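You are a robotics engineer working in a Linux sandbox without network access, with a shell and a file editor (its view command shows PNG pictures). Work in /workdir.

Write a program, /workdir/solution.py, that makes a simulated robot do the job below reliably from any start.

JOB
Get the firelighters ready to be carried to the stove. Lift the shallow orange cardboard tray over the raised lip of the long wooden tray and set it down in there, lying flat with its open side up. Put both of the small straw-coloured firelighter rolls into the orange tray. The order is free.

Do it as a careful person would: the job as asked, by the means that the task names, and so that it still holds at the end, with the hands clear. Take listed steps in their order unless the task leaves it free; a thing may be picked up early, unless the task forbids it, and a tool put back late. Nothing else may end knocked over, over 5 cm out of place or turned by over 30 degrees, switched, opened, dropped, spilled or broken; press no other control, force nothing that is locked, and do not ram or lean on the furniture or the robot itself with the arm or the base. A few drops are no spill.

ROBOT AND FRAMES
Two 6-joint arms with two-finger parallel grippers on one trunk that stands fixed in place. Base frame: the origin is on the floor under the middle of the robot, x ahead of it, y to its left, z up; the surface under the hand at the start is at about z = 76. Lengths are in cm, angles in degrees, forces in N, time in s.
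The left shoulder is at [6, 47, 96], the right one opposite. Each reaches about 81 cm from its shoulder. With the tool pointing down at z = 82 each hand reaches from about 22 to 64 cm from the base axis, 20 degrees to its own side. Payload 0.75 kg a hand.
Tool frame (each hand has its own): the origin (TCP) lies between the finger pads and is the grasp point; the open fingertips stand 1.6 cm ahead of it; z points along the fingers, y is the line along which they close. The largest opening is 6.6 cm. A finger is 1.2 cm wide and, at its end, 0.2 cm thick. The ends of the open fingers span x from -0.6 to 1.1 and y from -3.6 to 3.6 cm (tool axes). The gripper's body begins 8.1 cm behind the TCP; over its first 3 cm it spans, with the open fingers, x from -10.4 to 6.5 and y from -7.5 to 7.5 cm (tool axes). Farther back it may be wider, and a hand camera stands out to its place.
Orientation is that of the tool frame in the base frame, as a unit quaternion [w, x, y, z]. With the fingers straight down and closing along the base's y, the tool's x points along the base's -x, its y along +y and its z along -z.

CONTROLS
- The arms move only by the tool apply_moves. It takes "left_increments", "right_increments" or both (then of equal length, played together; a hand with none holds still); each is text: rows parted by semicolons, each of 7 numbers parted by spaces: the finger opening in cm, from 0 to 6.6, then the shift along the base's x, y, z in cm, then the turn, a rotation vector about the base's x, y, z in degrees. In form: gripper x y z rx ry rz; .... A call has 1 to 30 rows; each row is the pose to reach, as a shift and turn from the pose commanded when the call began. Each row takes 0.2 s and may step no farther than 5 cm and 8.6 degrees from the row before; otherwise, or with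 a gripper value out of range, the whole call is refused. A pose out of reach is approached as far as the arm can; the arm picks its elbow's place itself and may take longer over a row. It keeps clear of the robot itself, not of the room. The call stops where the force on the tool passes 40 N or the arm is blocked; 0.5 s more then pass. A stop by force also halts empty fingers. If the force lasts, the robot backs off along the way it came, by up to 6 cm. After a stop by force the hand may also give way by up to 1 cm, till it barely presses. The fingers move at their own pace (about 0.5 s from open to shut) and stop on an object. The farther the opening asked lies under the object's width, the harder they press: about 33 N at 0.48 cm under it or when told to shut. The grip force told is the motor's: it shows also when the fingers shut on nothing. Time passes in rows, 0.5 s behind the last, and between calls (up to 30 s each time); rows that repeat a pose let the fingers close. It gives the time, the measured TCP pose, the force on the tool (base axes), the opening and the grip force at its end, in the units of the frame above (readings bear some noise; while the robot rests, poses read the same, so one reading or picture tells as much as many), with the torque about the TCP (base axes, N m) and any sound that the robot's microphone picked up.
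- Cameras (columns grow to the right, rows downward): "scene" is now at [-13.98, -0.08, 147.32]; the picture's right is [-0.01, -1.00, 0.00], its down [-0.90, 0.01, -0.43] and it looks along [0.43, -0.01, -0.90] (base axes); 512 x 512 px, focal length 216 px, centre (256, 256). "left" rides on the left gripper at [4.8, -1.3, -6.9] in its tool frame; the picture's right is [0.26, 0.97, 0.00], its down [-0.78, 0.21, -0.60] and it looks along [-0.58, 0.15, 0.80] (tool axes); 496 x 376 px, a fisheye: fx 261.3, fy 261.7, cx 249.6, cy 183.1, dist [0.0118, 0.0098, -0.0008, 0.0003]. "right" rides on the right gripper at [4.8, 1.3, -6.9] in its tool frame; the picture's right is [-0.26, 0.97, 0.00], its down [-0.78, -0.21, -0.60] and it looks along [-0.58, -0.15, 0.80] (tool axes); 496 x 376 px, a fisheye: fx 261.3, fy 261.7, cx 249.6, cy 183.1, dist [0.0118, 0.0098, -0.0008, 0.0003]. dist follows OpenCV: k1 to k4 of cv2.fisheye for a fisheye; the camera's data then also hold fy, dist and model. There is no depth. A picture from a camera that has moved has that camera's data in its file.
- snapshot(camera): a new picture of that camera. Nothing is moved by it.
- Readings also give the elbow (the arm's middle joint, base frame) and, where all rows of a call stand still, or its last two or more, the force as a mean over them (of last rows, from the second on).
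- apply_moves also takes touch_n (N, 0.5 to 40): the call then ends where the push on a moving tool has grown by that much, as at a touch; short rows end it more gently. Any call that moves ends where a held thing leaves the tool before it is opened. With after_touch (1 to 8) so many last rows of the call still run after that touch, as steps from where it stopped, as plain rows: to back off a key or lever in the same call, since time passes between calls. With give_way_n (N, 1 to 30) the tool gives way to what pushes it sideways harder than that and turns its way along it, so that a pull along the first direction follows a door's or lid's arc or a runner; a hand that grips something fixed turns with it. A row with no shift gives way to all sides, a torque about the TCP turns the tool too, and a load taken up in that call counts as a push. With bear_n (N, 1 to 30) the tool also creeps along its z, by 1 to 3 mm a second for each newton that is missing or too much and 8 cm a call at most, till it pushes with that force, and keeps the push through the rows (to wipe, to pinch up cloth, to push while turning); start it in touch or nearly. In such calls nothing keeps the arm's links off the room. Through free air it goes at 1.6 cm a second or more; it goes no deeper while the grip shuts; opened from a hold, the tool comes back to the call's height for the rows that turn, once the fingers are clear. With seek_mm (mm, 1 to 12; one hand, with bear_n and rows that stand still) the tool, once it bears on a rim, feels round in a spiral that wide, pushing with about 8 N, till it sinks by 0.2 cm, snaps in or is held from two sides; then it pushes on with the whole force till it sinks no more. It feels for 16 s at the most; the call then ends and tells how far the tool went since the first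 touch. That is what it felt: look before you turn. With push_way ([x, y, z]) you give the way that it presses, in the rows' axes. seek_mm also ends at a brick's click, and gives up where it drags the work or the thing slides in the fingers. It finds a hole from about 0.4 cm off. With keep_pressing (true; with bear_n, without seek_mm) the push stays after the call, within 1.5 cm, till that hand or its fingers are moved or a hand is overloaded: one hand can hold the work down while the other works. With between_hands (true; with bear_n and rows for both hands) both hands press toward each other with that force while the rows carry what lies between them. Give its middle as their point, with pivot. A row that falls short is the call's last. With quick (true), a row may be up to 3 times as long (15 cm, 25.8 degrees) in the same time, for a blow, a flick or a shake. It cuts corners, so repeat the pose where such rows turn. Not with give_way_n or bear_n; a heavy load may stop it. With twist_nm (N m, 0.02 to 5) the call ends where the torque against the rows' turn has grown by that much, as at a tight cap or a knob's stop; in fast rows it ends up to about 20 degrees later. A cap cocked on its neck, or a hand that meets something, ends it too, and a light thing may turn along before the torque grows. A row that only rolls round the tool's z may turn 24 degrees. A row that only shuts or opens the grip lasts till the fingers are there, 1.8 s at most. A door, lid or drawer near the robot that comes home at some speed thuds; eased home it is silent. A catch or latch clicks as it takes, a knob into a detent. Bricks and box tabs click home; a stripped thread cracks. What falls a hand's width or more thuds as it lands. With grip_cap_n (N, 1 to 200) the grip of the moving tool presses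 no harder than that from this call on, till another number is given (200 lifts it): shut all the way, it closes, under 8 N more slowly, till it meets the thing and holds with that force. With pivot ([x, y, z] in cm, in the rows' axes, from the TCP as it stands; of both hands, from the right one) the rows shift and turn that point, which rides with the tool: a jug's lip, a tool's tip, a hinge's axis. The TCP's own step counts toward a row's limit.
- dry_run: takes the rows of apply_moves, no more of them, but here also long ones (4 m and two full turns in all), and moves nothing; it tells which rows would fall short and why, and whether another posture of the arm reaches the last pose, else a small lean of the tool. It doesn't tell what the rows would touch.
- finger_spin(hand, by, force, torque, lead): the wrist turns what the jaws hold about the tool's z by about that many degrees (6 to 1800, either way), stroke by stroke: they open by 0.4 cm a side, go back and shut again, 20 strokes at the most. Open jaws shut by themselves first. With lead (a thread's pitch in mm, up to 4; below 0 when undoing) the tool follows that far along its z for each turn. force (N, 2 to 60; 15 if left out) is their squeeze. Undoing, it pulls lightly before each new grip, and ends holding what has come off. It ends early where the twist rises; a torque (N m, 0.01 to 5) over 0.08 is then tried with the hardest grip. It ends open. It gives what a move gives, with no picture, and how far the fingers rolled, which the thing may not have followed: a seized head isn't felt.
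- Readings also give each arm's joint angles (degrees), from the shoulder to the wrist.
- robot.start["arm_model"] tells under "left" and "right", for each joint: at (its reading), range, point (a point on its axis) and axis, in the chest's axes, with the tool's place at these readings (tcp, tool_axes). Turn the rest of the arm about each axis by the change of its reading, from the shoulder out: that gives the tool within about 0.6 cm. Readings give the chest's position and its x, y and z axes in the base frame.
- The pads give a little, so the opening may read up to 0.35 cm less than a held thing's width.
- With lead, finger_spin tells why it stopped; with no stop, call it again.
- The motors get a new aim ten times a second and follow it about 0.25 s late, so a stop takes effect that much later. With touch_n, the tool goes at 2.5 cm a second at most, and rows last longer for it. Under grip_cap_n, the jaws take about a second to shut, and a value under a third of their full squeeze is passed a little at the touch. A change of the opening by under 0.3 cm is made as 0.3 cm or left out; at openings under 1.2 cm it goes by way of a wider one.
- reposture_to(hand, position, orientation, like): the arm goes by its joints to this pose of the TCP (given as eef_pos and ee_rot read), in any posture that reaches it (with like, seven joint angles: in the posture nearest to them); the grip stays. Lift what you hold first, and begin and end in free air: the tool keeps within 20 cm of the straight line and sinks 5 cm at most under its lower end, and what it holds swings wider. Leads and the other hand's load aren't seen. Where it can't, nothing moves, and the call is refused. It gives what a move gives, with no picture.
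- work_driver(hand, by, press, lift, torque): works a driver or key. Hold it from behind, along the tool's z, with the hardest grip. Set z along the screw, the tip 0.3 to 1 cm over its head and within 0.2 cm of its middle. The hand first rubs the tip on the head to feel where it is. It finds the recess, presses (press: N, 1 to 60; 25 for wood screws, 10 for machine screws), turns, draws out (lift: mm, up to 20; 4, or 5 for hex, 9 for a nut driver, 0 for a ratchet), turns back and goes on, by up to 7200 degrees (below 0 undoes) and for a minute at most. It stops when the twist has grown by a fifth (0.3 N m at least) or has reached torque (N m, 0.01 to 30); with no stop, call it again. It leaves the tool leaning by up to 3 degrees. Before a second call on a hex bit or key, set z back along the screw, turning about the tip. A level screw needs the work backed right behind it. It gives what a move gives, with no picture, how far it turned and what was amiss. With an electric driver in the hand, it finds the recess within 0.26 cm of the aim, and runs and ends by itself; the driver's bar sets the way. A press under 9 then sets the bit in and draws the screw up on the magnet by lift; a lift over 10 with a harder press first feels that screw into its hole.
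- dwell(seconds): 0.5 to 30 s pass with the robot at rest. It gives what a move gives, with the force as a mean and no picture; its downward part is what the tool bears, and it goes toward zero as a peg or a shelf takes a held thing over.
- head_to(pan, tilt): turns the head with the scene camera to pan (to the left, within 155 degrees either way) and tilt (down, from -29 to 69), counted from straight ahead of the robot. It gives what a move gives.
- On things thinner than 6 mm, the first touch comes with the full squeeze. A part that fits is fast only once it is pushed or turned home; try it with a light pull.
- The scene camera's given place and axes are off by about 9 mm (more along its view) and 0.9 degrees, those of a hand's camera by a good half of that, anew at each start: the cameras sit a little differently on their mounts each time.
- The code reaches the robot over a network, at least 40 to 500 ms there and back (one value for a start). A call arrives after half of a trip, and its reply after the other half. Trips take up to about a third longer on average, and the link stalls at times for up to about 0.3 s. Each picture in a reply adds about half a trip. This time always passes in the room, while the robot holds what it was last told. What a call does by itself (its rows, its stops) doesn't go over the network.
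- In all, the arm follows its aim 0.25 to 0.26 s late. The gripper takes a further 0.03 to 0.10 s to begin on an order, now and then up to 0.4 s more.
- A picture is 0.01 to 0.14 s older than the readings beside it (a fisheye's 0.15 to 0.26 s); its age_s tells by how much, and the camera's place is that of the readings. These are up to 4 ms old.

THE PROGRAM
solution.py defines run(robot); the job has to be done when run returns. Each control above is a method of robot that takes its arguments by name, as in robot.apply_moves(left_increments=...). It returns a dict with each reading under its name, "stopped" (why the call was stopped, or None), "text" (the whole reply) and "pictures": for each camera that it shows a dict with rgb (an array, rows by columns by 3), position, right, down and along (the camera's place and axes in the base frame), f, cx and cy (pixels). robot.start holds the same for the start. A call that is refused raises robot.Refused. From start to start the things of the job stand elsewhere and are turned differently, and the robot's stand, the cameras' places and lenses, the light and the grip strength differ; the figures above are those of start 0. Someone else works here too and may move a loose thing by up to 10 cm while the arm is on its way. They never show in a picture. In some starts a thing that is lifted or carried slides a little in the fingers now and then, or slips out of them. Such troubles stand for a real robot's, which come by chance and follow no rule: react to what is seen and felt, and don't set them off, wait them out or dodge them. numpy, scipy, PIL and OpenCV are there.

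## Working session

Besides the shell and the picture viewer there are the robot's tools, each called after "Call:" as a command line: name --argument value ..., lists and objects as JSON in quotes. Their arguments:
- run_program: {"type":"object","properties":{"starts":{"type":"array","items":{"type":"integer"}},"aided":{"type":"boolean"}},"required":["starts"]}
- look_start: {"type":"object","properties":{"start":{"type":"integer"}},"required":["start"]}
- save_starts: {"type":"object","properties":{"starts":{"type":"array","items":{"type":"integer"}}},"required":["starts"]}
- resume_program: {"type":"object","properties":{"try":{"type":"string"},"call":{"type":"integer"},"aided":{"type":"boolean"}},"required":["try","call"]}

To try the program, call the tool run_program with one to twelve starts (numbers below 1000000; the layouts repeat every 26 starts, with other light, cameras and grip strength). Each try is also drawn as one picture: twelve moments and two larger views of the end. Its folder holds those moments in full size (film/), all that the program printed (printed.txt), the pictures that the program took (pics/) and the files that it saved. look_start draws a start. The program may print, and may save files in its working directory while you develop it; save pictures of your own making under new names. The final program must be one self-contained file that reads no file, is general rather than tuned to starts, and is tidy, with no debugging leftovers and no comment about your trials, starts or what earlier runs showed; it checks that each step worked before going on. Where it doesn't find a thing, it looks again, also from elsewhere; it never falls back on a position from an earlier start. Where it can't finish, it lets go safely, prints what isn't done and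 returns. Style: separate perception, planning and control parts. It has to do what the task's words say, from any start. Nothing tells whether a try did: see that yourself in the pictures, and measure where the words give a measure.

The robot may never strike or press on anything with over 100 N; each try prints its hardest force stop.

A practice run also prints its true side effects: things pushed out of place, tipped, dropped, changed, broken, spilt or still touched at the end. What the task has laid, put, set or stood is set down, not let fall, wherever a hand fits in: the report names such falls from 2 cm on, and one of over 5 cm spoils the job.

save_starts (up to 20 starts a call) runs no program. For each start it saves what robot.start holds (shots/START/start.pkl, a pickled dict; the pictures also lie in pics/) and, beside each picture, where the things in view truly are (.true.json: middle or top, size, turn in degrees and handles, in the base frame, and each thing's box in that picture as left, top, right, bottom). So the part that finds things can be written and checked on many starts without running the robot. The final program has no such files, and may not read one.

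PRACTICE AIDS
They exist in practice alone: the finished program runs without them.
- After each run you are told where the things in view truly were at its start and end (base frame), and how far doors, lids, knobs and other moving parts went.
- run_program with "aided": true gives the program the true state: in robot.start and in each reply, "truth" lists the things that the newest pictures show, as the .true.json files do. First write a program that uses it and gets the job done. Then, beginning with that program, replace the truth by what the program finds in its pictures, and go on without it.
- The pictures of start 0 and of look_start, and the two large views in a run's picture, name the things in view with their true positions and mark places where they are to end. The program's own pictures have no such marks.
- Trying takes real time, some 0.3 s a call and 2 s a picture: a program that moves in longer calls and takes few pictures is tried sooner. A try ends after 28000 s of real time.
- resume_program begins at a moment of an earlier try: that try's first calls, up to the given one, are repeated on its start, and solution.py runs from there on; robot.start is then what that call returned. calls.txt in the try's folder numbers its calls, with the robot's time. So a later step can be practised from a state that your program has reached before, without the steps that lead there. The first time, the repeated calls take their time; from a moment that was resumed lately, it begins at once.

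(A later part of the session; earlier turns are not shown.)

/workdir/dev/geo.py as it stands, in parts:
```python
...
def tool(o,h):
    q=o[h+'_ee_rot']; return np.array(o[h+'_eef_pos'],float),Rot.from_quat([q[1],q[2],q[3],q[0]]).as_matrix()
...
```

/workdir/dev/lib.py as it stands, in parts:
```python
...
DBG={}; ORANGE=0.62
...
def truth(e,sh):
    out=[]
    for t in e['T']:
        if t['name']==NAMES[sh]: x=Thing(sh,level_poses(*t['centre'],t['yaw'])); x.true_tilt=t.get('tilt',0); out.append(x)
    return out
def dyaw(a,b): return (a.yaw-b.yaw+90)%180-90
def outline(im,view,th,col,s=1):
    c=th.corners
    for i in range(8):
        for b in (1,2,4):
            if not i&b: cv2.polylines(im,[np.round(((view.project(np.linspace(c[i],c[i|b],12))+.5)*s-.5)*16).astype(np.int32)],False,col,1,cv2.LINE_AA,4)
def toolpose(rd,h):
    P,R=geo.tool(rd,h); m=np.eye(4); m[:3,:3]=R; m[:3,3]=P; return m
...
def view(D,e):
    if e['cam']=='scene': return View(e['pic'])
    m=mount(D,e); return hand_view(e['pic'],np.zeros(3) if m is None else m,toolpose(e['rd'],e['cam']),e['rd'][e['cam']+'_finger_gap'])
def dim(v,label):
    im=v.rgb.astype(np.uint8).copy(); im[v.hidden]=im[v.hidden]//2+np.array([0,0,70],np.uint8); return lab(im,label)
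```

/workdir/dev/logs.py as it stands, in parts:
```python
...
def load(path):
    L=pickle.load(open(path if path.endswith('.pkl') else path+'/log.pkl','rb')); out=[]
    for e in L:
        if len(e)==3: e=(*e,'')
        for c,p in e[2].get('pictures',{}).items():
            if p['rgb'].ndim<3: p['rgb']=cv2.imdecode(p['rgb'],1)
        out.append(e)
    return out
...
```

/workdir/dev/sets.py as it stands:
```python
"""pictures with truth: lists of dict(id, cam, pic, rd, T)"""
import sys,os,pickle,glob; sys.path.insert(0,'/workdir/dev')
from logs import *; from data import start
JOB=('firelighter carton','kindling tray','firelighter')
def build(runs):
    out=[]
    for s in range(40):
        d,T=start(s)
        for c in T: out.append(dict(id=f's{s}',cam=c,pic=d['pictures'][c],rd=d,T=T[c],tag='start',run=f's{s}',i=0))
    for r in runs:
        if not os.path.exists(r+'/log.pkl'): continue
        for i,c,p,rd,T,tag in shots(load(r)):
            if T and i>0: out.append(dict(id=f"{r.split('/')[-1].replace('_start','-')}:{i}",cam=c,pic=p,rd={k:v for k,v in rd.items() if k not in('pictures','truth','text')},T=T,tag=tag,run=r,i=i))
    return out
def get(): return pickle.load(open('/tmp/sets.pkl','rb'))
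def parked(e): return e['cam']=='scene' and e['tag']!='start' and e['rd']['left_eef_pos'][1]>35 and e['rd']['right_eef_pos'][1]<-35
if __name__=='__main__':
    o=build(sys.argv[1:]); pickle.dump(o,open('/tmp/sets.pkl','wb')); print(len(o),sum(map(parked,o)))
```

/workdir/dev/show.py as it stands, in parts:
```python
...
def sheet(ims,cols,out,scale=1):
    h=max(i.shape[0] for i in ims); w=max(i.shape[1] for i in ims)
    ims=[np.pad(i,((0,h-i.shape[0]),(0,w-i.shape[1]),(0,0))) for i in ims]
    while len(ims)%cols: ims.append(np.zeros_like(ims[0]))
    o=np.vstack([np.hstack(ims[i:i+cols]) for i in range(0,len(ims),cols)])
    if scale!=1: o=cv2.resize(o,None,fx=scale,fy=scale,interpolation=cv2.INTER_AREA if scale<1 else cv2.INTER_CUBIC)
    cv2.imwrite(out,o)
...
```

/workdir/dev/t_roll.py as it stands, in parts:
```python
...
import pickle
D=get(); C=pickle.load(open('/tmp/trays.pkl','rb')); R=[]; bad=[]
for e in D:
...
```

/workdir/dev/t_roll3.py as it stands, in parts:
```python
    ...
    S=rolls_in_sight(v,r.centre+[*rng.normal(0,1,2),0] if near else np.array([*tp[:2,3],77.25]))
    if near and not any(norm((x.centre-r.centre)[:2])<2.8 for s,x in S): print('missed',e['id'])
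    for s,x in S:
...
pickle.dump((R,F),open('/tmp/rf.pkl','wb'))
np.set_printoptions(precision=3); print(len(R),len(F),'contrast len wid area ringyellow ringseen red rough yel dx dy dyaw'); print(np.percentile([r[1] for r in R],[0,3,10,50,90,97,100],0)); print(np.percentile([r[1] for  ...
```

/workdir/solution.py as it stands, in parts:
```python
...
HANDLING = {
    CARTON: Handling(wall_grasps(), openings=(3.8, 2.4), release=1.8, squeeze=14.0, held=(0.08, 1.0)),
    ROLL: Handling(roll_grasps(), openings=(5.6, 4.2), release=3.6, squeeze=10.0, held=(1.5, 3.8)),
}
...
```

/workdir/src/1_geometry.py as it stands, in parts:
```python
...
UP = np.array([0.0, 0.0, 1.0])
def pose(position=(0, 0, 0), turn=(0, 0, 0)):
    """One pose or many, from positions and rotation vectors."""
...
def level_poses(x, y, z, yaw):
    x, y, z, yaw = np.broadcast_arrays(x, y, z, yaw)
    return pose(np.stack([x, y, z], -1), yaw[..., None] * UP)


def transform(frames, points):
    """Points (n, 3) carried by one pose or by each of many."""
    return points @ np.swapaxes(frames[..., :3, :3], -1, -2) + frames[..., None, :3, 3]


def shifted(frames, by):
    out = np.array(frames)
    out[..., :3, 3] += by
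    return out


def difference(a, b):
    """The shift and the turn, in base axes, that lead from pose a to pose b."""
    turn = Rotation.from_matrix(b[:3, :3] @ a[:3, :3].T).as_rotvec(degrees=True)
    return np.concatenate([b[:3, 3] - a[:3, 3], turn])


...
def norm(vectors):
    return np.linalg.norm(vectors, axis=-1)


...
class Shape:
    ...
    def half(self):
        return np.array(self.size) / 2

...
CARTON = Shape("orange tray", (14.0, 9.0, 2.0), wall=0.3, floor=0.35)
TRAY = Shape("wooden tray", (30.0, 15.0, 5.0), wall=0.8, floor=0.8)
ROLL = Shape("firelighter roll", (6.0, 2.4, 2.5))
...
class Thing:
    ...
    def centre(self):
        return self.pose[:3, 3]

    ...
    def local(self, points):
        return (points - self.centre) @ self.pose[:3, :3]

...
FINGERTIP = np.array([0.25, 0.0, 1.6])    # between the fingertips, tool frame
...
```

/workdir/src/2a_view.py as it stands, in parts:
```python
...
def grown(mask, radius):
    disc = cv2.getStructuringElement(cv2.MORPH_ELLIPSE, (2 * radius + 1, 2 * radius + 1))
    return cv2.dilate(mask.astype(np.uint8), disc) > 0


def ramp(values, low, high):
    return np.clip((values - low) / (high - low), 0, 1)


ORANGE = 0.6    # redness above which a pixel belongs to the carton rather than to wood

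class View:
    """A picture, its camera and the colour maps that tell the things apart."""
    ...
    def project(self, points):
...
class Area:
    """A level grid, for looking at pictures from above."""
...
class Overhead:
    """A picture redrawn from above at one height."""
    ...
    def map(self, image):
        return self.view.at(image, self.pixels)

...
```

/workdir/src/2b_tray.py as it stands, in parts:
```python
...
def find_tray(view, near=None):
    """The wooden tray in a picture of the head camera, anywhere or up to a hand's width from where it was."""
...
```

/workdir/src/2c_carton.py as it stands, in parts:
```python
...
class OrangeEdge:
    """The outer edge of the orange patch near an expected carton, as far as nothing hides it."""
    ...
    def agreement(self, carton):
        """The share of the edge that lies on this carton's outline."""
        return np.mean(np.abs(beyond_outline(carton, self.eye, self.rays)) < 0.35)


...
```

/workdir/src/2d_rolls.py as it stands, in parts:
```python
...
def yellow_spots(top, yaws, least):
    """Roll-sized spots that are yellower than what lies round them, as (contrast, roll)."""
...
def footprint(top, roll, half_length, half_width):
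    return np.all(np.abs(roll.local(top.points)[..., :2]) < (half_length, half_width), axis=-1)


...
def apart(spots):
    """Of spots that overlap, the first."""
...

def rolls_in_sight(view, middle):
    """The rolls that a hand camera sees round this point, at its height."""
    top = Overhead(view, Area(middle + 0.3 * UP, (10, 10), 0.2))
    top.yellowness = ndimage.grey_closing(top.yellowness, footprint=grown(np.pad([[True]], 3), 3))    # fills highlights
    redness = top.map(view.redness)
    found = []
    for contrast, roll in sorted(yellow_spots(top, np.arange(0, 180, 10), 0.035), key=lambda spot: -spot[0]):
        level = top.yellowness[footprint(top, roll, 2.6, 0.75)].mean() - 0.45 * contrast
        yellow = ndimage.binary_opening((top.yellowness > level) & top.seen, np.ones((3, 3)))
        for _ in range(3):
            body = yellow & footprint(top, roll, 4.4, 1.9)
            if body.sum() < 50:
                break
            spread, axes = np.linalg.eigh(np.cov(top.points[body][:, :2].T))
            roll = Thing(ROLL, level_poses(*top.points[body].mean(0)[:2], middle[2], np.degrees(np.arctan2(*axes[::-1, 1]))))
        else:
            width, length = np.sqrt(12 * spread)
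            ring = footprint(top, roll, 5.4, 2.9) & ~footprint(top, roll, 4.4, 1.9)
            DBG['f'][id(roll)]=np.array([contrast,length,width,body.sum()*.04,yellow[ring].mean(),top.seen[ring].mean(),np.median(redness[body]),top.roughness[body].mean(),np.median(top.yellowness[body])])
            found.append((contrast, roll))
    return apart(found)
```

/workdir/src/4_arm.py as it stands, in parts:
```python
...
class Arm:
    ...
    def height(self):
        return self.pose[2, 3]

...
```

```bash
cd /workdir && python - <<'E'
p='src/2d_rolls.py'; s=open(p).read()
a=s.index('def rolls_in_sight')
s=s[:a]+'''def centred_on(patch, top, roll):
    """The roll moved onto the part of a patch that lies round it, with that part and its length and width."""
    for _ in range(3):
        body = patch & footprint(top, roll, 4.4, 1.9)
        if body.sum() < 50:
            return None
        points = top.points[body][:, :2]
        spread, axes = np.linalg.eigh(np.cov(points.T))
        roll = Thing(ROLL, level_poses(*points.mean(0), roll.centre[2], np.degrees(np.arctan2(*axes[::-1, 1]))))
    return roll, body, np.sqrt(12 * spread[::-1])


def rolls_in_sight(view, middle):
    """The rolls that a hand camera sees round this point, taken to lie at its height."""
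    top = Overhead(view, Area(middle + 0.3 * UP, (10, 10), 0.2))
    top.yellowness = ndimage.grey_closing(top.yellowness, footprint=grown(np.pad([[True]], 3), 3))    # fills highlights
    redness = top.map(view.redness)
    found = []
    for contrast, spot in yellow_spots(top, np.arange(0, 180, 10), 0.035):
        level = top.yellowness[footprint(top, spot, 2.6, 0.75)].mean() - 0.45 * contrast
        fitted = centred_on(ndimage.binary_opening((top.yellowness > level) & top.seen, np.ones((3, 3))), top, spot)
        if fitted is None:
            continue
        roll, body, (length, width) = fitted
        likeness = (ramp(contrast, 0.03, 0.08) * ramp(np.median(top.yellowness[body]), 0.07, 0.125)
                    * hump(np.median(redness[body]), -0.05, 0.08, 0.40, 0.48)
                    * hump(length, 4.0, 5.5, 9.0, 10.0) * hump(width, 1.2, 1.8, 2.8, 3.5)
                    * ramp(top.roughness[body].mean(), 0.04, 0.1))
        DBG['f'][id(roll)]=np.array([likeness,contrast,length,width,np.median(redness[body]),top.roughness[body].mean(),np.median(top.yellowness[body])])
        if likeness > 0.03:
            found.append((likeness * contrast, roll))
    return [roll for _, roll in apart(sorted(found, key=lambda spot: -spot[0]))]
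'''
open(p,'w').write(s)
p='src/2a_view.py'; s=open(p).read()
s=s.replace('''ORANGE = 0.6 ''','''def hump(values, rise_from, rise_to, fall_from, fall_to):
    return ramp(values, rise_from, rise_to) * ramp(values, fall_to, fall_from)


ORANGE = 0.6 ''')
open(p,'w').write(s)
E
cd dev && sed -i 's/for s,x in S/for x in S/g; s/contrast len wid area ringyellow ringseen red rough yel/like contrast len wid red rough yel/' t_roll3.py && cat >> t_roll3.py <<'E'
for r in sorted(R,key=lambda r:r[1][0])[:3]: print('T',r)
for r in sorted(F,key=lambda r:-r[1][0])[:8]: print('F',r)
E
python t_roll3.py; python - <<'E'
from lib import *
D=get(); e=[e for e in D if e['id']=='005-7:38'][0]; v=view(D,e); r=truth(e,ROLL); tp=toolpose(e['rd'],e['cam']); print([x.centre for x in r],tp[:3,3]); r=min(r,key=lambda r:norm(r.centre-tp[:3,3])); DBG['f']={}
print([(x.centre,x.yaw) for x in rolls_in_sight(v,r.centre)],r.yaw,DBG['f']); im=dim(v,'');outline(im,v,r,(0,255,0)); e=[e for e in D if e['id']=='005-7:36'][0]; v=view(D,e); i2=dim(v,''); outline(i2,v,r,(0,255,0));sheet([im,i2],2,'../v/a.png')
E
```

```text
missed 005-7:38
59 28 like contrast len wid red rough yel dx dy dyaw
[[  0.864   0.076   6.182   1.884   0.062   0.109   0.131  -1.233  -2.528 -13.034]
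 [  0.977   0.093   6.353   1.909   0.188   0.131   0.133  -1.147  -1.693  -9.789]
 [  1.      0.102   6.489   1.96    0.258   0.144   0.142  -0.633  -1.207  -8.426]
 [  1.      0.141   6.857   2.085   0.323   0.216   0.16    0.182  -0.136  -2.55 ]
 [  1.      0.249   7.908   2.243   0.354   0.384   0.188   0.596   1.048   1.351]
 [  1.      0.271   8.642   2.527   0.379   0.489   0.211   0.83    1.189   1.955]
 [  1.      0.283   8.876   2.619   0.399   0.564   0.226   1.155   1.86    2.073]]
[[0.031 0.045 4.528 1.684 0.094 0.064 0.08 ]
 [0.045 0.051 4.995 1.832 0.192 0.079 0.09 ]
 [0.197 0.075 6.178 3.084 0.304 0.165 0.126]
 [0.847 0.1   7.86  3.311 0.423 0.692 0.168]
 [1.    0.115 8.533 3.409 0.472 0.808 0.184]]
T ('006-4:91', array([ 0.864,  0.217,  6.77 ,  2.176,  0.062,  0.325,  0.17 ,  0.182, -0.374, -1.598]))
T ('005-7:36', array([ 0.91 ,  0.076,  7.906,  2.225,  0.307,  0.259,  0.161, -1.161, -2.528,  1.927]))
T ('005-0:105', array([ 1.   ,  0.106,  6.721,  2.065,  0.299,  0.144,  0.149,  0.221,  1.044, -0.944]))
F ('006-2:33', array([1.   , 0.104, 5.659, 2.118, 0.317, 0.161, 0.151]), array([44.922,  2.891, 77.55 ]))
F ('006-4:47', array([1.   , 0.093, 8.164, 2.512, 0.195, 0.135, 0.137]), array([42.322,  8.952, 77.55 ]))
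F ('006-4:36', array([0.943, 0.082, 8.533, 1.84 , 0.292, 0.148, 0.122]), array([43.033, 11.3  , 77.55 ]))
F ('006-4:66', array([0.806, 0.115, 6.412, 1.684, 0.294, 0.248, 0.172]), array([51.52 , 33.178, 77.55 ]))
F ('006-4:33', array([0.598, 0.088, 7.473, 3.082, 0.186, 0.106, 0.153]), array([42.527, 14.946, 77.55 ]))
F ('006-4:50', array([0.491, 0.112, 6.122, 3.156, 0.35 , 0.197, 0.184]), array([28.958, 17.329, 77.55 ]))
F ('005-7:29', array([0.46 , 0.09 , 8.038, 1.813, 0.311, 0.387, 0.095]), array([51.266,  5.934, 77.55 ]))
F ('006-4:74', array([0.455, 0.097, 4.701, 2.819, 0.255, 0.23 , 0.166]), array([26.303, -2.525, 77.6  ]))
[array([22.6, -4.7, 77.3]), array([23.8, 10.8, 77.3])] [24.8  11.35 81.91]
[(array([22.47,  8.03, 77.6 ]), np.float64(51.987715852794395))] 48.00000000000001 {140572863489680: array([0.66, 0.06, 7.99, 2.1 , 0.34, 0.27, 0.15]), 140572852038272: array([0.83, 0.07, 8.42, 2.5 , 0.34, 0.24, 0.15])}
```

View /workdir/v/a.png

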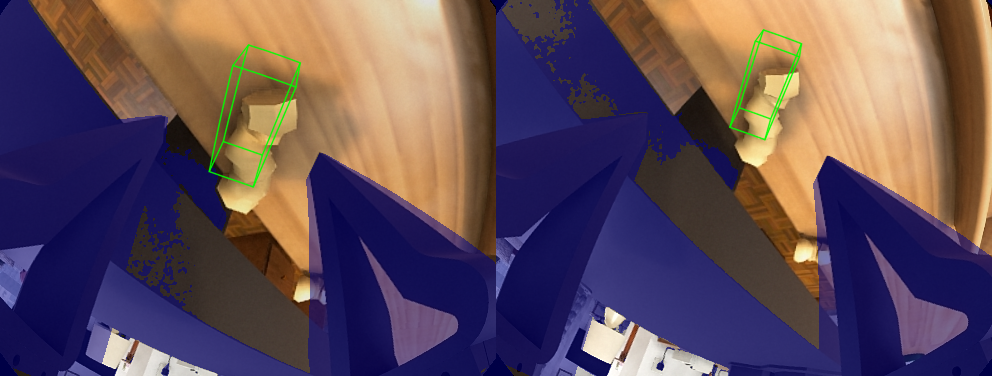

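```bash
cd /workdir/dev && cat > t_inhand.py <<'E'
from lib import *
D=get(); ims=[]; out={}
for e in D:
    if e['cam']=='scene' or e['tag']=='start': continue
    tp=toolpose(e['rd'],e['cam']); gap=e['rd'][e['cam']+'_finger_gap']
    if e['rd'][e['cam']+'_grip_force']<3 or gap<1.5: continue
    v=view(D,e); DBG['f']={}; mid=transform(tp,np.array([[.25,0,.7]]))[0]
    S=[x for x in rolls_in_sight(v,mid) if norm((x.centre-mid)[:2])<3]
    im=dim(v,e['id'])
    if S:
        outline(im,v,S[0],(0,255,0)); q=(S[0].centre-tp[:3,3])@tp[:3,:3]
    out.setdefault(e['run'][5:],[]).append(f"{e['i']}:"+(f"{q[0]:.1f}/{DBG['f'][id(S[0])][2]:.1f}" if S else '-')); ims.append(im[:300,100:400])
for k,o in out.items(): print(k,*o)
sheet(ims[:40],8,'../v/a.png',.6)
E
python t_inhand.py
```

```text
005_start0 112:-1.5/7.2 114:-2.1/8.5 117:-0.8/6.9 119:-0.9/6.4 135:0.3/7.6 137:-0.1/8.2 140:-0.6/7.3 142:-0.7/6.7
005_start3 41:1.4/7.6 44:1.2/7.6 47:1.1/7.6 49:1.2/7.7 66:1.6/6.1 68:-1.2/9.1 71:-2.7/4.7 73:-
005_start6 66:1.9/4.3 69:0.9/6.7 72:0.8/7.0 74:1.6/8.2 90:2.0/6.6 92:2.7/5.4 95:1.8/7.0 97:1.7/7.1
005_start7 43:- 45:- 48:- 50:- 66:2.1/7.0 68:2.8/5.0 71:1.3/7.8 73:1.2/7.9
006_start2 65:-0.7/7.7 67:-0.3/7.7 70:-0.2/7.7 73:-0.3/7.9 89:-0.9/7.9 91:0.9/7.9 94:0.5/8.8 97:-0.5/7.0
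006_start4 80:- 82:- 85:- 88:-0.4/7.4 104:- 106:2.4/7.6 109:1.4/6.9 112:1.2/6.9
006_start5 42:-1.4/7.8 44:-2.2/8.2 47:-1.7/8.6 50:-1.4/8.0 66:0.2/8.3 68:0.4/8.3 71:-0.9/8.4 74:-0.4/7.9
006_start8 66:-0.3/7.6 68:-0.7/8.3 71:-0.4/7.5 74:-0.4/7.6 91:0.8/6.1 93:-0.8/7.9 96:-1.0/8.0 99:-0.9/7.3
006_start9 93:-1.2/6.4 95:- 98:-0.8/7.0 101:-0.7/6.6 117:-0.4/7.8 119:-0.2/8.8 122:-0.0/8.7 125:-0.3/8.6 141:2.1/5.9 143:1.3/7.3 146:1.3/7.2 149:1.2/6.8
```

View /workdir/v/a.png

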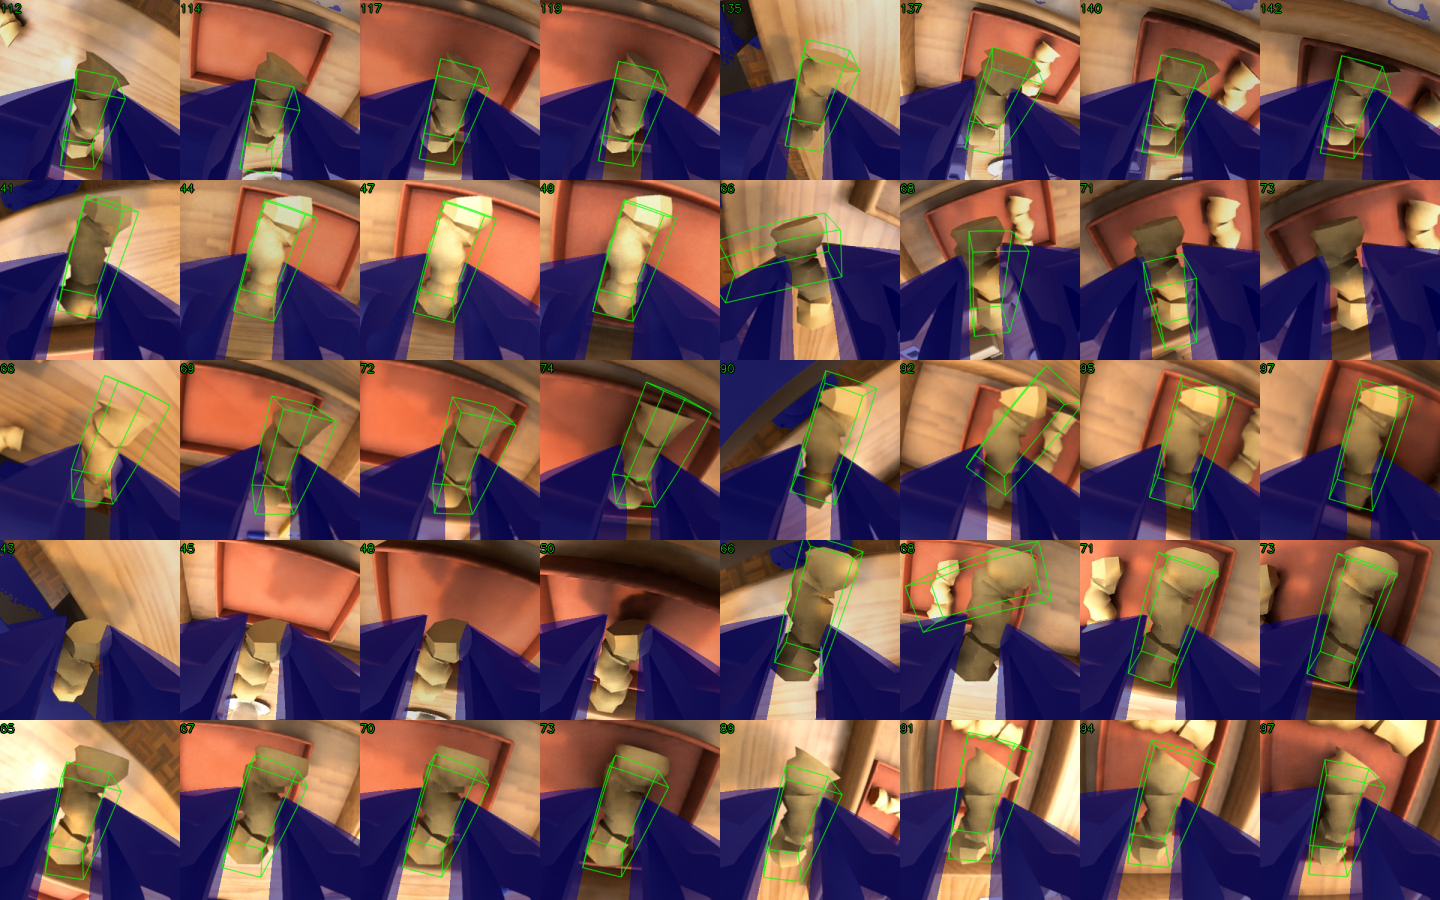

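```bash
cd /workdir && cat >> src/2d_rolls.py <<'E'


def slid_roll(view, roll, tool):
    """A held roll, shifted along itself to where the hand camera sees its end; as it was if that is not clear."""
    outward = roll.pose[:3, 0] * np.sign(roll.pose[:3, 0] @ tool[:3, 0])
    slides = np.arange(-3.4, 3.4, 0.1)
    strip = roll.centre + (ROLL.half[0] + slides)[:, None, None] * outward + np.array([[-0.4], [0], [0.4]]) * roll.pose[:3, 1]
    redness = view.at(view.redness, view.project(strip + 0.5 * UP)).mean(1)
    rise = np.convolve(np.clip(redness, 0.28, ORANGE), np.repeat([1, -1], 6) / 6, "valid")
    DBG['rise']=rise.max()
    if rise.max() < 0.1:
        return roll
    first = np.argmax((rise > 0.1) & (rise == ndimage.maximum_filter1d(rise, 11)))
    return Thing(ROLL, shifted(roll.pose, slides[first + 6] * outward))
E
cd dev && cat > t_inhand.py <<'E'
from lib import *
D=get(); ims=[]; out={}
for e in D:
    if e['cam']=='scene' or e['tag']=='start': continue
    tp=toolpose(e['rd'],e['cam']); gap=e['rd'][e['cam']+'_finger_gap']
    if e['rd'][e['cam']+'_grip_force']<3 or gap<1.5: continue
    v=view(D,e); mid=transform(tp,np.array([[.25,0,.8]]))[0]
    r=Thing(ROLL,level_poses(*mid,np.degrees(np.arctan2(tp[1,0],tp[0,0])))); s=slid_roll(v,r,tp)
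    im=dim(v,e['id']); outline(im,v,s,(0,255,0)); q=(s.centre-r.centre)@tp[:3,0]
    out.setdefault(e['run'][5:],[]).append(f"{e['i']}:{q:.1f}/{DBG['rise']:.2f}"); ims.append(im[:300,100:400])
for k,o in out.items(): print(k,*o)
sheet(ims[:40],8,'../v/a.png',.6)
E
python t_inhand.py; cat > t_held.py <<'E'
from lib import *
D=get(); ims=[]; last=None
for e in D:
    if e['cam']=='scene' or e['tag']=='start': continue
    tp=toolpose(e['rd'],e['cam']); gap=e['rd'][e['cam']+'_finger_gap']; T=truth(e,CARTON)
    if not T: continue
    T=T[0]
    if e['rd'][e['cam']+'_grip_force']<3 or gap>1.2:
        last=np.linalg.inv(tp)@T.pose; continue
    # prior: as planned, wall between the fingers
    g=Thing(CARTON,tp@last); tip=transform(tp,FINGERTIP[None])[0]
    G=HANDLING[CARTON].grasps.poses; k=np.argmin([norm(difference(g.pose@x,tp)*[1,1,1,.1,.1,.1]) for x in G]); g=Thing(CARTON,tp@np.linalg.inv(G[k]))
    v=view(D,e); t0=time.time(); edge=OrangeEdge(v,g,3.0); im=dim(v,e['id']); outline(im,v,g,(255,0,0))
    if len(edge.rays)>25:
        c,cost=edge.fit(g,np.array([2,.15,.6,8,12,4]),frame=tp@pose(FINGERTIP-(0,0,.6))); outline(im,v,c,(0,255,0))
        print(e['id'],len(edge.rays),'cost %.1f agree %.2f'%(cost,edge.agreement(c)),'tilt %.0f true %.0f'%(c.tilt,T.true_tilt),'d',c.centre-T.centre,'dyaw %.1f'%dyaw(c,T),'prior',g.centre-T.centre)
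        for p in v.project(v.eye+edge.rays): cv2.circle(im,tuple(np.round(p).astype(int)),1,(0,255,255),-1)
    else: print(e['id'],'few')
    ims.append(im)
sheet(ims[::3][:20],5,'../v/b.png',.6)
E
python t_held.py | awk 'NR%3==1'
```

```text
005_start0 112:0.0/0.10 114:-0.5/0.18 117:-0.5/0.17 119:-0.5/0.16 135:0.0/0.03 137:0.2/0.15 140:0.3/0.18 142:-0.1/0.16
005_start3 41:1.5/0.11 44:1.5/0.23 47:1.5/0.26 49:1.6/0.29 66:-0.4/0.15 68:-0.3/0.21 71:-0.3/0.21 73:-0.3/0.22
005_start6 66:0.7/0.10 69:0.7/0.21 72:0.7/0.21 74:0.7/0.18 90:1.7/0.11 92:1.6/0.11 95:1.5/0.20 97:1.6/0.20
005_start7 43:0.0/0.06 45:-1.7/0.13 48:-1.6/0.12 50:-2.4/0.11 66:0.0/0.01 68:1.4/0.12 71:1.5/0.18 73:1.5/0.17
006_start2 65:0.3/0.12 67:0.3/0.25 70:0.3/0.26 73:0.4/0.25 89:0.0/0.07 91:-0.2/0.22 94:-0.3/0.22 97:-0.2/0.21
006_start4 80:0.0/0.13 82:-0.2/0.27 85:-0.1/0.27 88:-0.1/0.25 104:0.0/0.04 106:1.0/0.15 109:1.0/0.21 112:1.1/0.20
006_start5 42:-0.7/0.10 44:-0.5/0.22 47:-0.6/0.22 50:-0.6/0.22 66:0.8/0.18 68:0.8/0.20 71:0.8/0.19 74:0.7/0.20
006_start8 66:0.1/0.13 68:0.1/0.25 71:0.1/0.24 74:0.1/0.24 91:0.0/0.15 93:-0.1/0.18 96:0.0/0.16 99:-0.1/0.19
006_start9 93:0.0/0.09 95:-0.4/0.19 98:-0.2/0.20 101:-0.3/0.15 117:0.2/0.15 119:0.2/0.10 122:0.2/0.13 125:0.2/0.14 141:0.0/0.03 143:1.1/0.16 146:1.2/0.26 149:1.2/0.19
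005-0:29 263 cost 0.3 agree 1.00 tilt 1 true 2 d [ 0.12  0.83 -0.03] dyaw 2.4 prior [-0.33  0.39 -0.15]
005-0:36 257 cost 0.3 agree 1.00 tilt 2 true 0 d [-0.09  1.01  0.05] dyaw 2.3 prior [-0.35  0.5  -0.21]
005-0:94 281 cost 1.2 agree 0.99 tilt 2 true 4 d [0.18 0.88 0.05] dyaw 0.2 prior [0.99 0.55 0.36]
005-3:20 307 cost 0.7 agree 1.00 tilt 8 true 11 d [-0.03  0.32 -0.35] dyaw 1.6 prior [-0.11  0.25 -0.13]
005-6:15 275 cost 0.6 agree 1.00 tilt 2 true 2 d [ 0.02 -0.18 -0.5 ] dyaw 0.6 prior [-0.09 -0.02 -0.61]
005-6:22 288 cost 0.5 agree 1.00 tilt 2 true 2 d [ 0.16 -0.3  -0.39] dyaw 0.2 prior [ 0.07 -0.11 -0.51]
005-6:47 243 cost 0.5 agree 1.00 tilt 1 true 4 d [ 0.7   0.48 -0.01] dyaw -2.7 prior [ 0.98  0.41 -0.13]
005-7:21 267 cost 0.4 agree 1.00 tilt 1 true 2 d [-0.36 -0.02 -0.17] dyaw 1.9 prior [-0.14 -0.11 -0.33]
006-2:17 257 cost 0.3 agree 1.00 tilt 4 true 2 d [-0.69  0.12  0.01] dyaw 6.1 prior [-1.02  0.09 -0.34]
006-2:25 337 cost 0.9 agree 0.98 tilt 3 true 2 d [-0.76  0.3   0.04] dyaw 7.5 prior [-0.99  0.27 -0.3 ]
006-2:46 200 cost 0.2 agree 1.00 tilt 3 true 4 d [ 0.19 -0.22  0.47] dyaw 3.1 prior [ 0.23 -0.21  0.26]
006-4:19 275 cost 0.9 agree 1.00 tilt 3 true 2 d [ 0.05  0.33 -0.47] dyaw -1.9 prior [-0.06 -0.08 -0.14]
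006-4:55 267 cost 0.5 agree 1.00 tilt 4 true 4 d [0.27 0.03 0.02] dyaw 2.0 prior [ 0.17 -0.04 -0.11]
006-4:63 276 cost 3.7 agree 0.95 tilt 7 true 0 d [ 0.54 -0.04  0.33] dyaw 4.3 prior [ 0.25 -0.03 -0.07]
006-5:23 245 cost 0.2 agree 1.00 tilt 2 true 1 d [-0.07 -0.61 -0.11] dyaw -6.8 prior [-0.13 -0.81 -0.16]
006-8:19 165 cost 0.0 agree 1.00 tilt 0 true 0 d [ 0.06  0.36 -0.1 ] dyaw -0.8 prior [ 0.06  0.35 -0.05]
006-8:42 271 cost 0.2 agree 1.00 tilt 2 true 5 d [-0.27 -0.88  0.15] dyaw -0.4 prior [ 0.37 -0.55 -0.06]
006-8:50 273 cost 0.2 agree 1.00 tilt 2 true 2 d [ 0.1  -0.79  0.23] dyaw 0.0 prior [-0.06 -0.15  0.08]
006-9:34 256 cost 0.3 agree 1.00 tilt 6 true 5 d [ 0.23 -0.27  0.85] dyaw -1.6 prior [ 0.2  -0.23  0.94]
006-9:55 270 cost 4.8 agree 0.93 tilt 5 true 1 d [ 0.32  0.95 -0.29] dyaw -0.3 prior [ 0.91  0.8  -0.45]
006-9:77 274 cost 64.1 agree 0.28 tilt 2 true 0 d [-12.35  -1.66   6.37] dyaw 42.8 prior [-10.56  -3.1    5.98]
```

View /workdir/v/b.png

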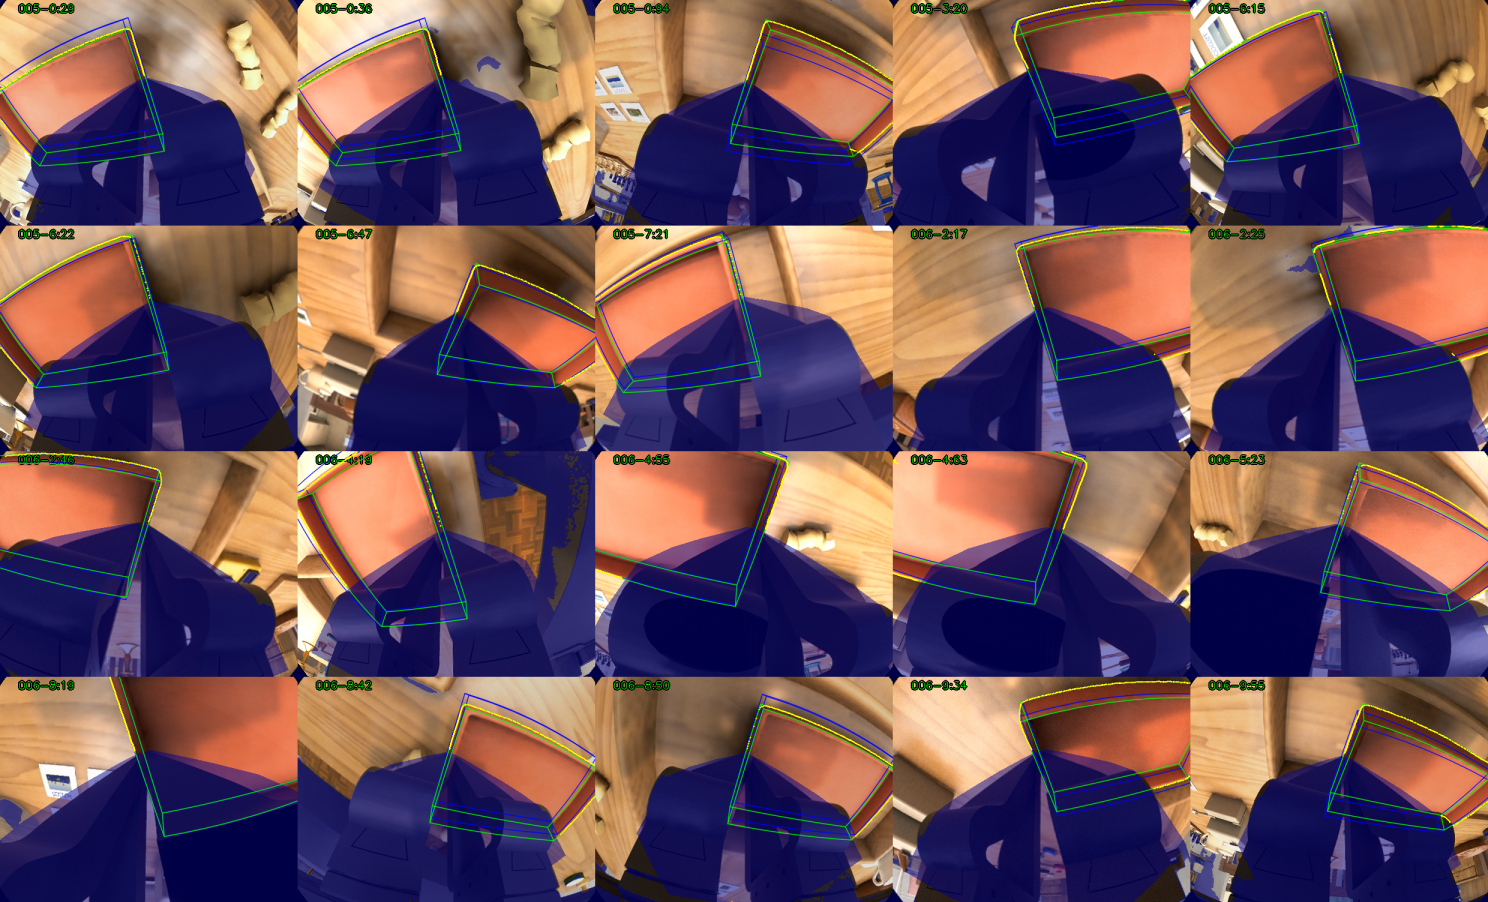

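```bash
cd /workdir/dev && cat > t_carried.py <<'E'
from lib import *
import pickle
D=get(); C=pickle.load(open('/tmp/trays.pkl','rb')); ims=[]; prev=None; held=None; R=[]
for e in D:
    if e['tag']=='start': continue
    if e['id'] in C and e['cam']=='scene':
        prev=Thing(TRAY,C[e['id']]); off=prev.centre-truth(e,TRAY)[0].centre; continue
    h=[h for h in('left','right') if e['rd'][h+'_grip_force']>3 and e['rd'][h+'_finger_gap']<1.2]
    if e['cam']!='scene' or not h or not truth(e,CARTON): continue
    h=h[0]; T=truth(e,CARTON)[0]; TT=truth(e,TRAY)[0]; tp=toolpose(e['rd'],h)
    if norm((T.centre-TT.centre)[:2])>8: continue
    v=View(e['pic']); t0=time.time(); t=find_tray(v,prev); sc=DBG['tray']
    g=Thing(CARTON,level_poses(*(T.centre+off+[.8,-.8,0.2]),T.yaw+4)); edge=OrangeEdge(v,g,2.5); im=dim(v,e['id']); outline(im,v,t,(255,0,0))
    if len(edge.rays)>15:
        c,cost=edge.fit(g,np.array([2,2,.2,2,2,6])); outline(im,v,c,(0,255,0))
        rel=t.local(c.centre)*np.sign(t.pose[:3,0]@TT.pose[:3,0])-TT.local(T.centre); r=np.array([*rel[:2],(dyaw(c,t)-dyaw(T,TT)+90)%180-90])
        print(e['id'],len(edge.rays),'cost %.1f ag %.2f'%(cost,edge.agreement(c)),'rel',r,'tray err',(t.centre-off-TT.centre)[:2],'%.1f'%dyaw(t,TT),'sc',[float(s) for s,p in sc][:3],'z %.1f'%T.centre[2])
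    else: print(e['id'],'few',len(edge.rays))
    p=np.round(v.project(TT.centre)).astype(int); ims.append(lab(im[p[1]-60:p[1]+60,p[0]-70:p[0]+70,::-1].repeat(2,0).repeat(2,1),e['id']))
sheet(ims,6,'../v/b.png')
E
python t_carried.py
```

```text
005-0:92 101 cost 5.5 ag 0.65 rel [ 0.05  0.38 -1.03] tray err [-0. -0.] -0.5 sc [0.69, 0.38, 0.37] z 84.9
005-3:21 130 cost 14.7 ag 0.32 rel [-0.28 -0.23 -1.11] tray err [-0. -0.] 0.0 sc [0.66, 0.44, 0.38] z 85.8
005-6:45 96 cost 7.7 ag 0.68 rel [-0.26 -0.27  1.47] tray err [0.15 0.15] 0.5 sc [0.62, 0.19, 0.18] z 85.4
005-7:22 97 cost 10.0 ag 0.58 rel [-0.05  0.48 -1.23] tray err [-0.15  0.15] -1.0 sc [0.62, 0.49, 0.43] z 86.1
006-2:44 120 cost 4.6 ag 0.68 rel [ 0.13  0.4  -2.35] tray err [-0. -0.] -1.0 sc [0.61, 0.34, 0.26] z 84.0
006-2:47 100 cost 18.2 ag 0.54 rel [0.5  1.33 0.41] tray err [-0. -0.] -1.0 sc [0.62, 0.34, 0.22] z 83.0
006-4:58 131 cost 4.3 ag 0.98 rel [-0.09  0.01 -0.91] tray err [-0.15 -0.  ] 0.0 sc [0.61, 0.29, 0.17] z 86.1
006-4:61 146 cost 13.2 ag 0.74 rel [-0.11 -0.84 -0.98] tray err [-0.1 -0. ] 0.0 sc [0.61, 0.43, 0.31] z 83.1
006-5:21 85 cost 8.7 ag 0.79 rel [-0.14  0.16 -1.03] tray err [-0.25 -0.  ] -0.5 sc [0.53, 0.22, 0.2] z 85.0
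006-5:24 76 cost 6.9 ag 0.93 rel [-0.56  0.01 -0.8 ] tray err [-0.25  0.15] -0.5 sc [0.53, 0.26, 0.24] z 83.9
006-8:45 75 cost 2.6 ag 0.95 rel [-0.82  0.02 -0.25] tray err [-0.1   0.15] -1.0 sc [0.51, 0.28, 0.21] z 84.1
006-8:48 71 cost 2.7 ag 0.96 rel [-0.43 -0.09  1.06] tray err [-0.    0.15] -1.0 sc [0.55, 0.28, 0.22] z 82.1
006-9:56 98 cost 7.8 ag 0.54 rel [0.43 0.81 0.97] tray err [-0. -0.] 1.0 sc [0.61, 0.32, 0.27] z 85.1
006-9:59 97 cost 24.5 ag 0.37 rel [ 0.31  0.97 -1.59] tray err [-0.1 -0. ] 1.0 sc [0.56, 0.34, 0.3] z 83.6
```

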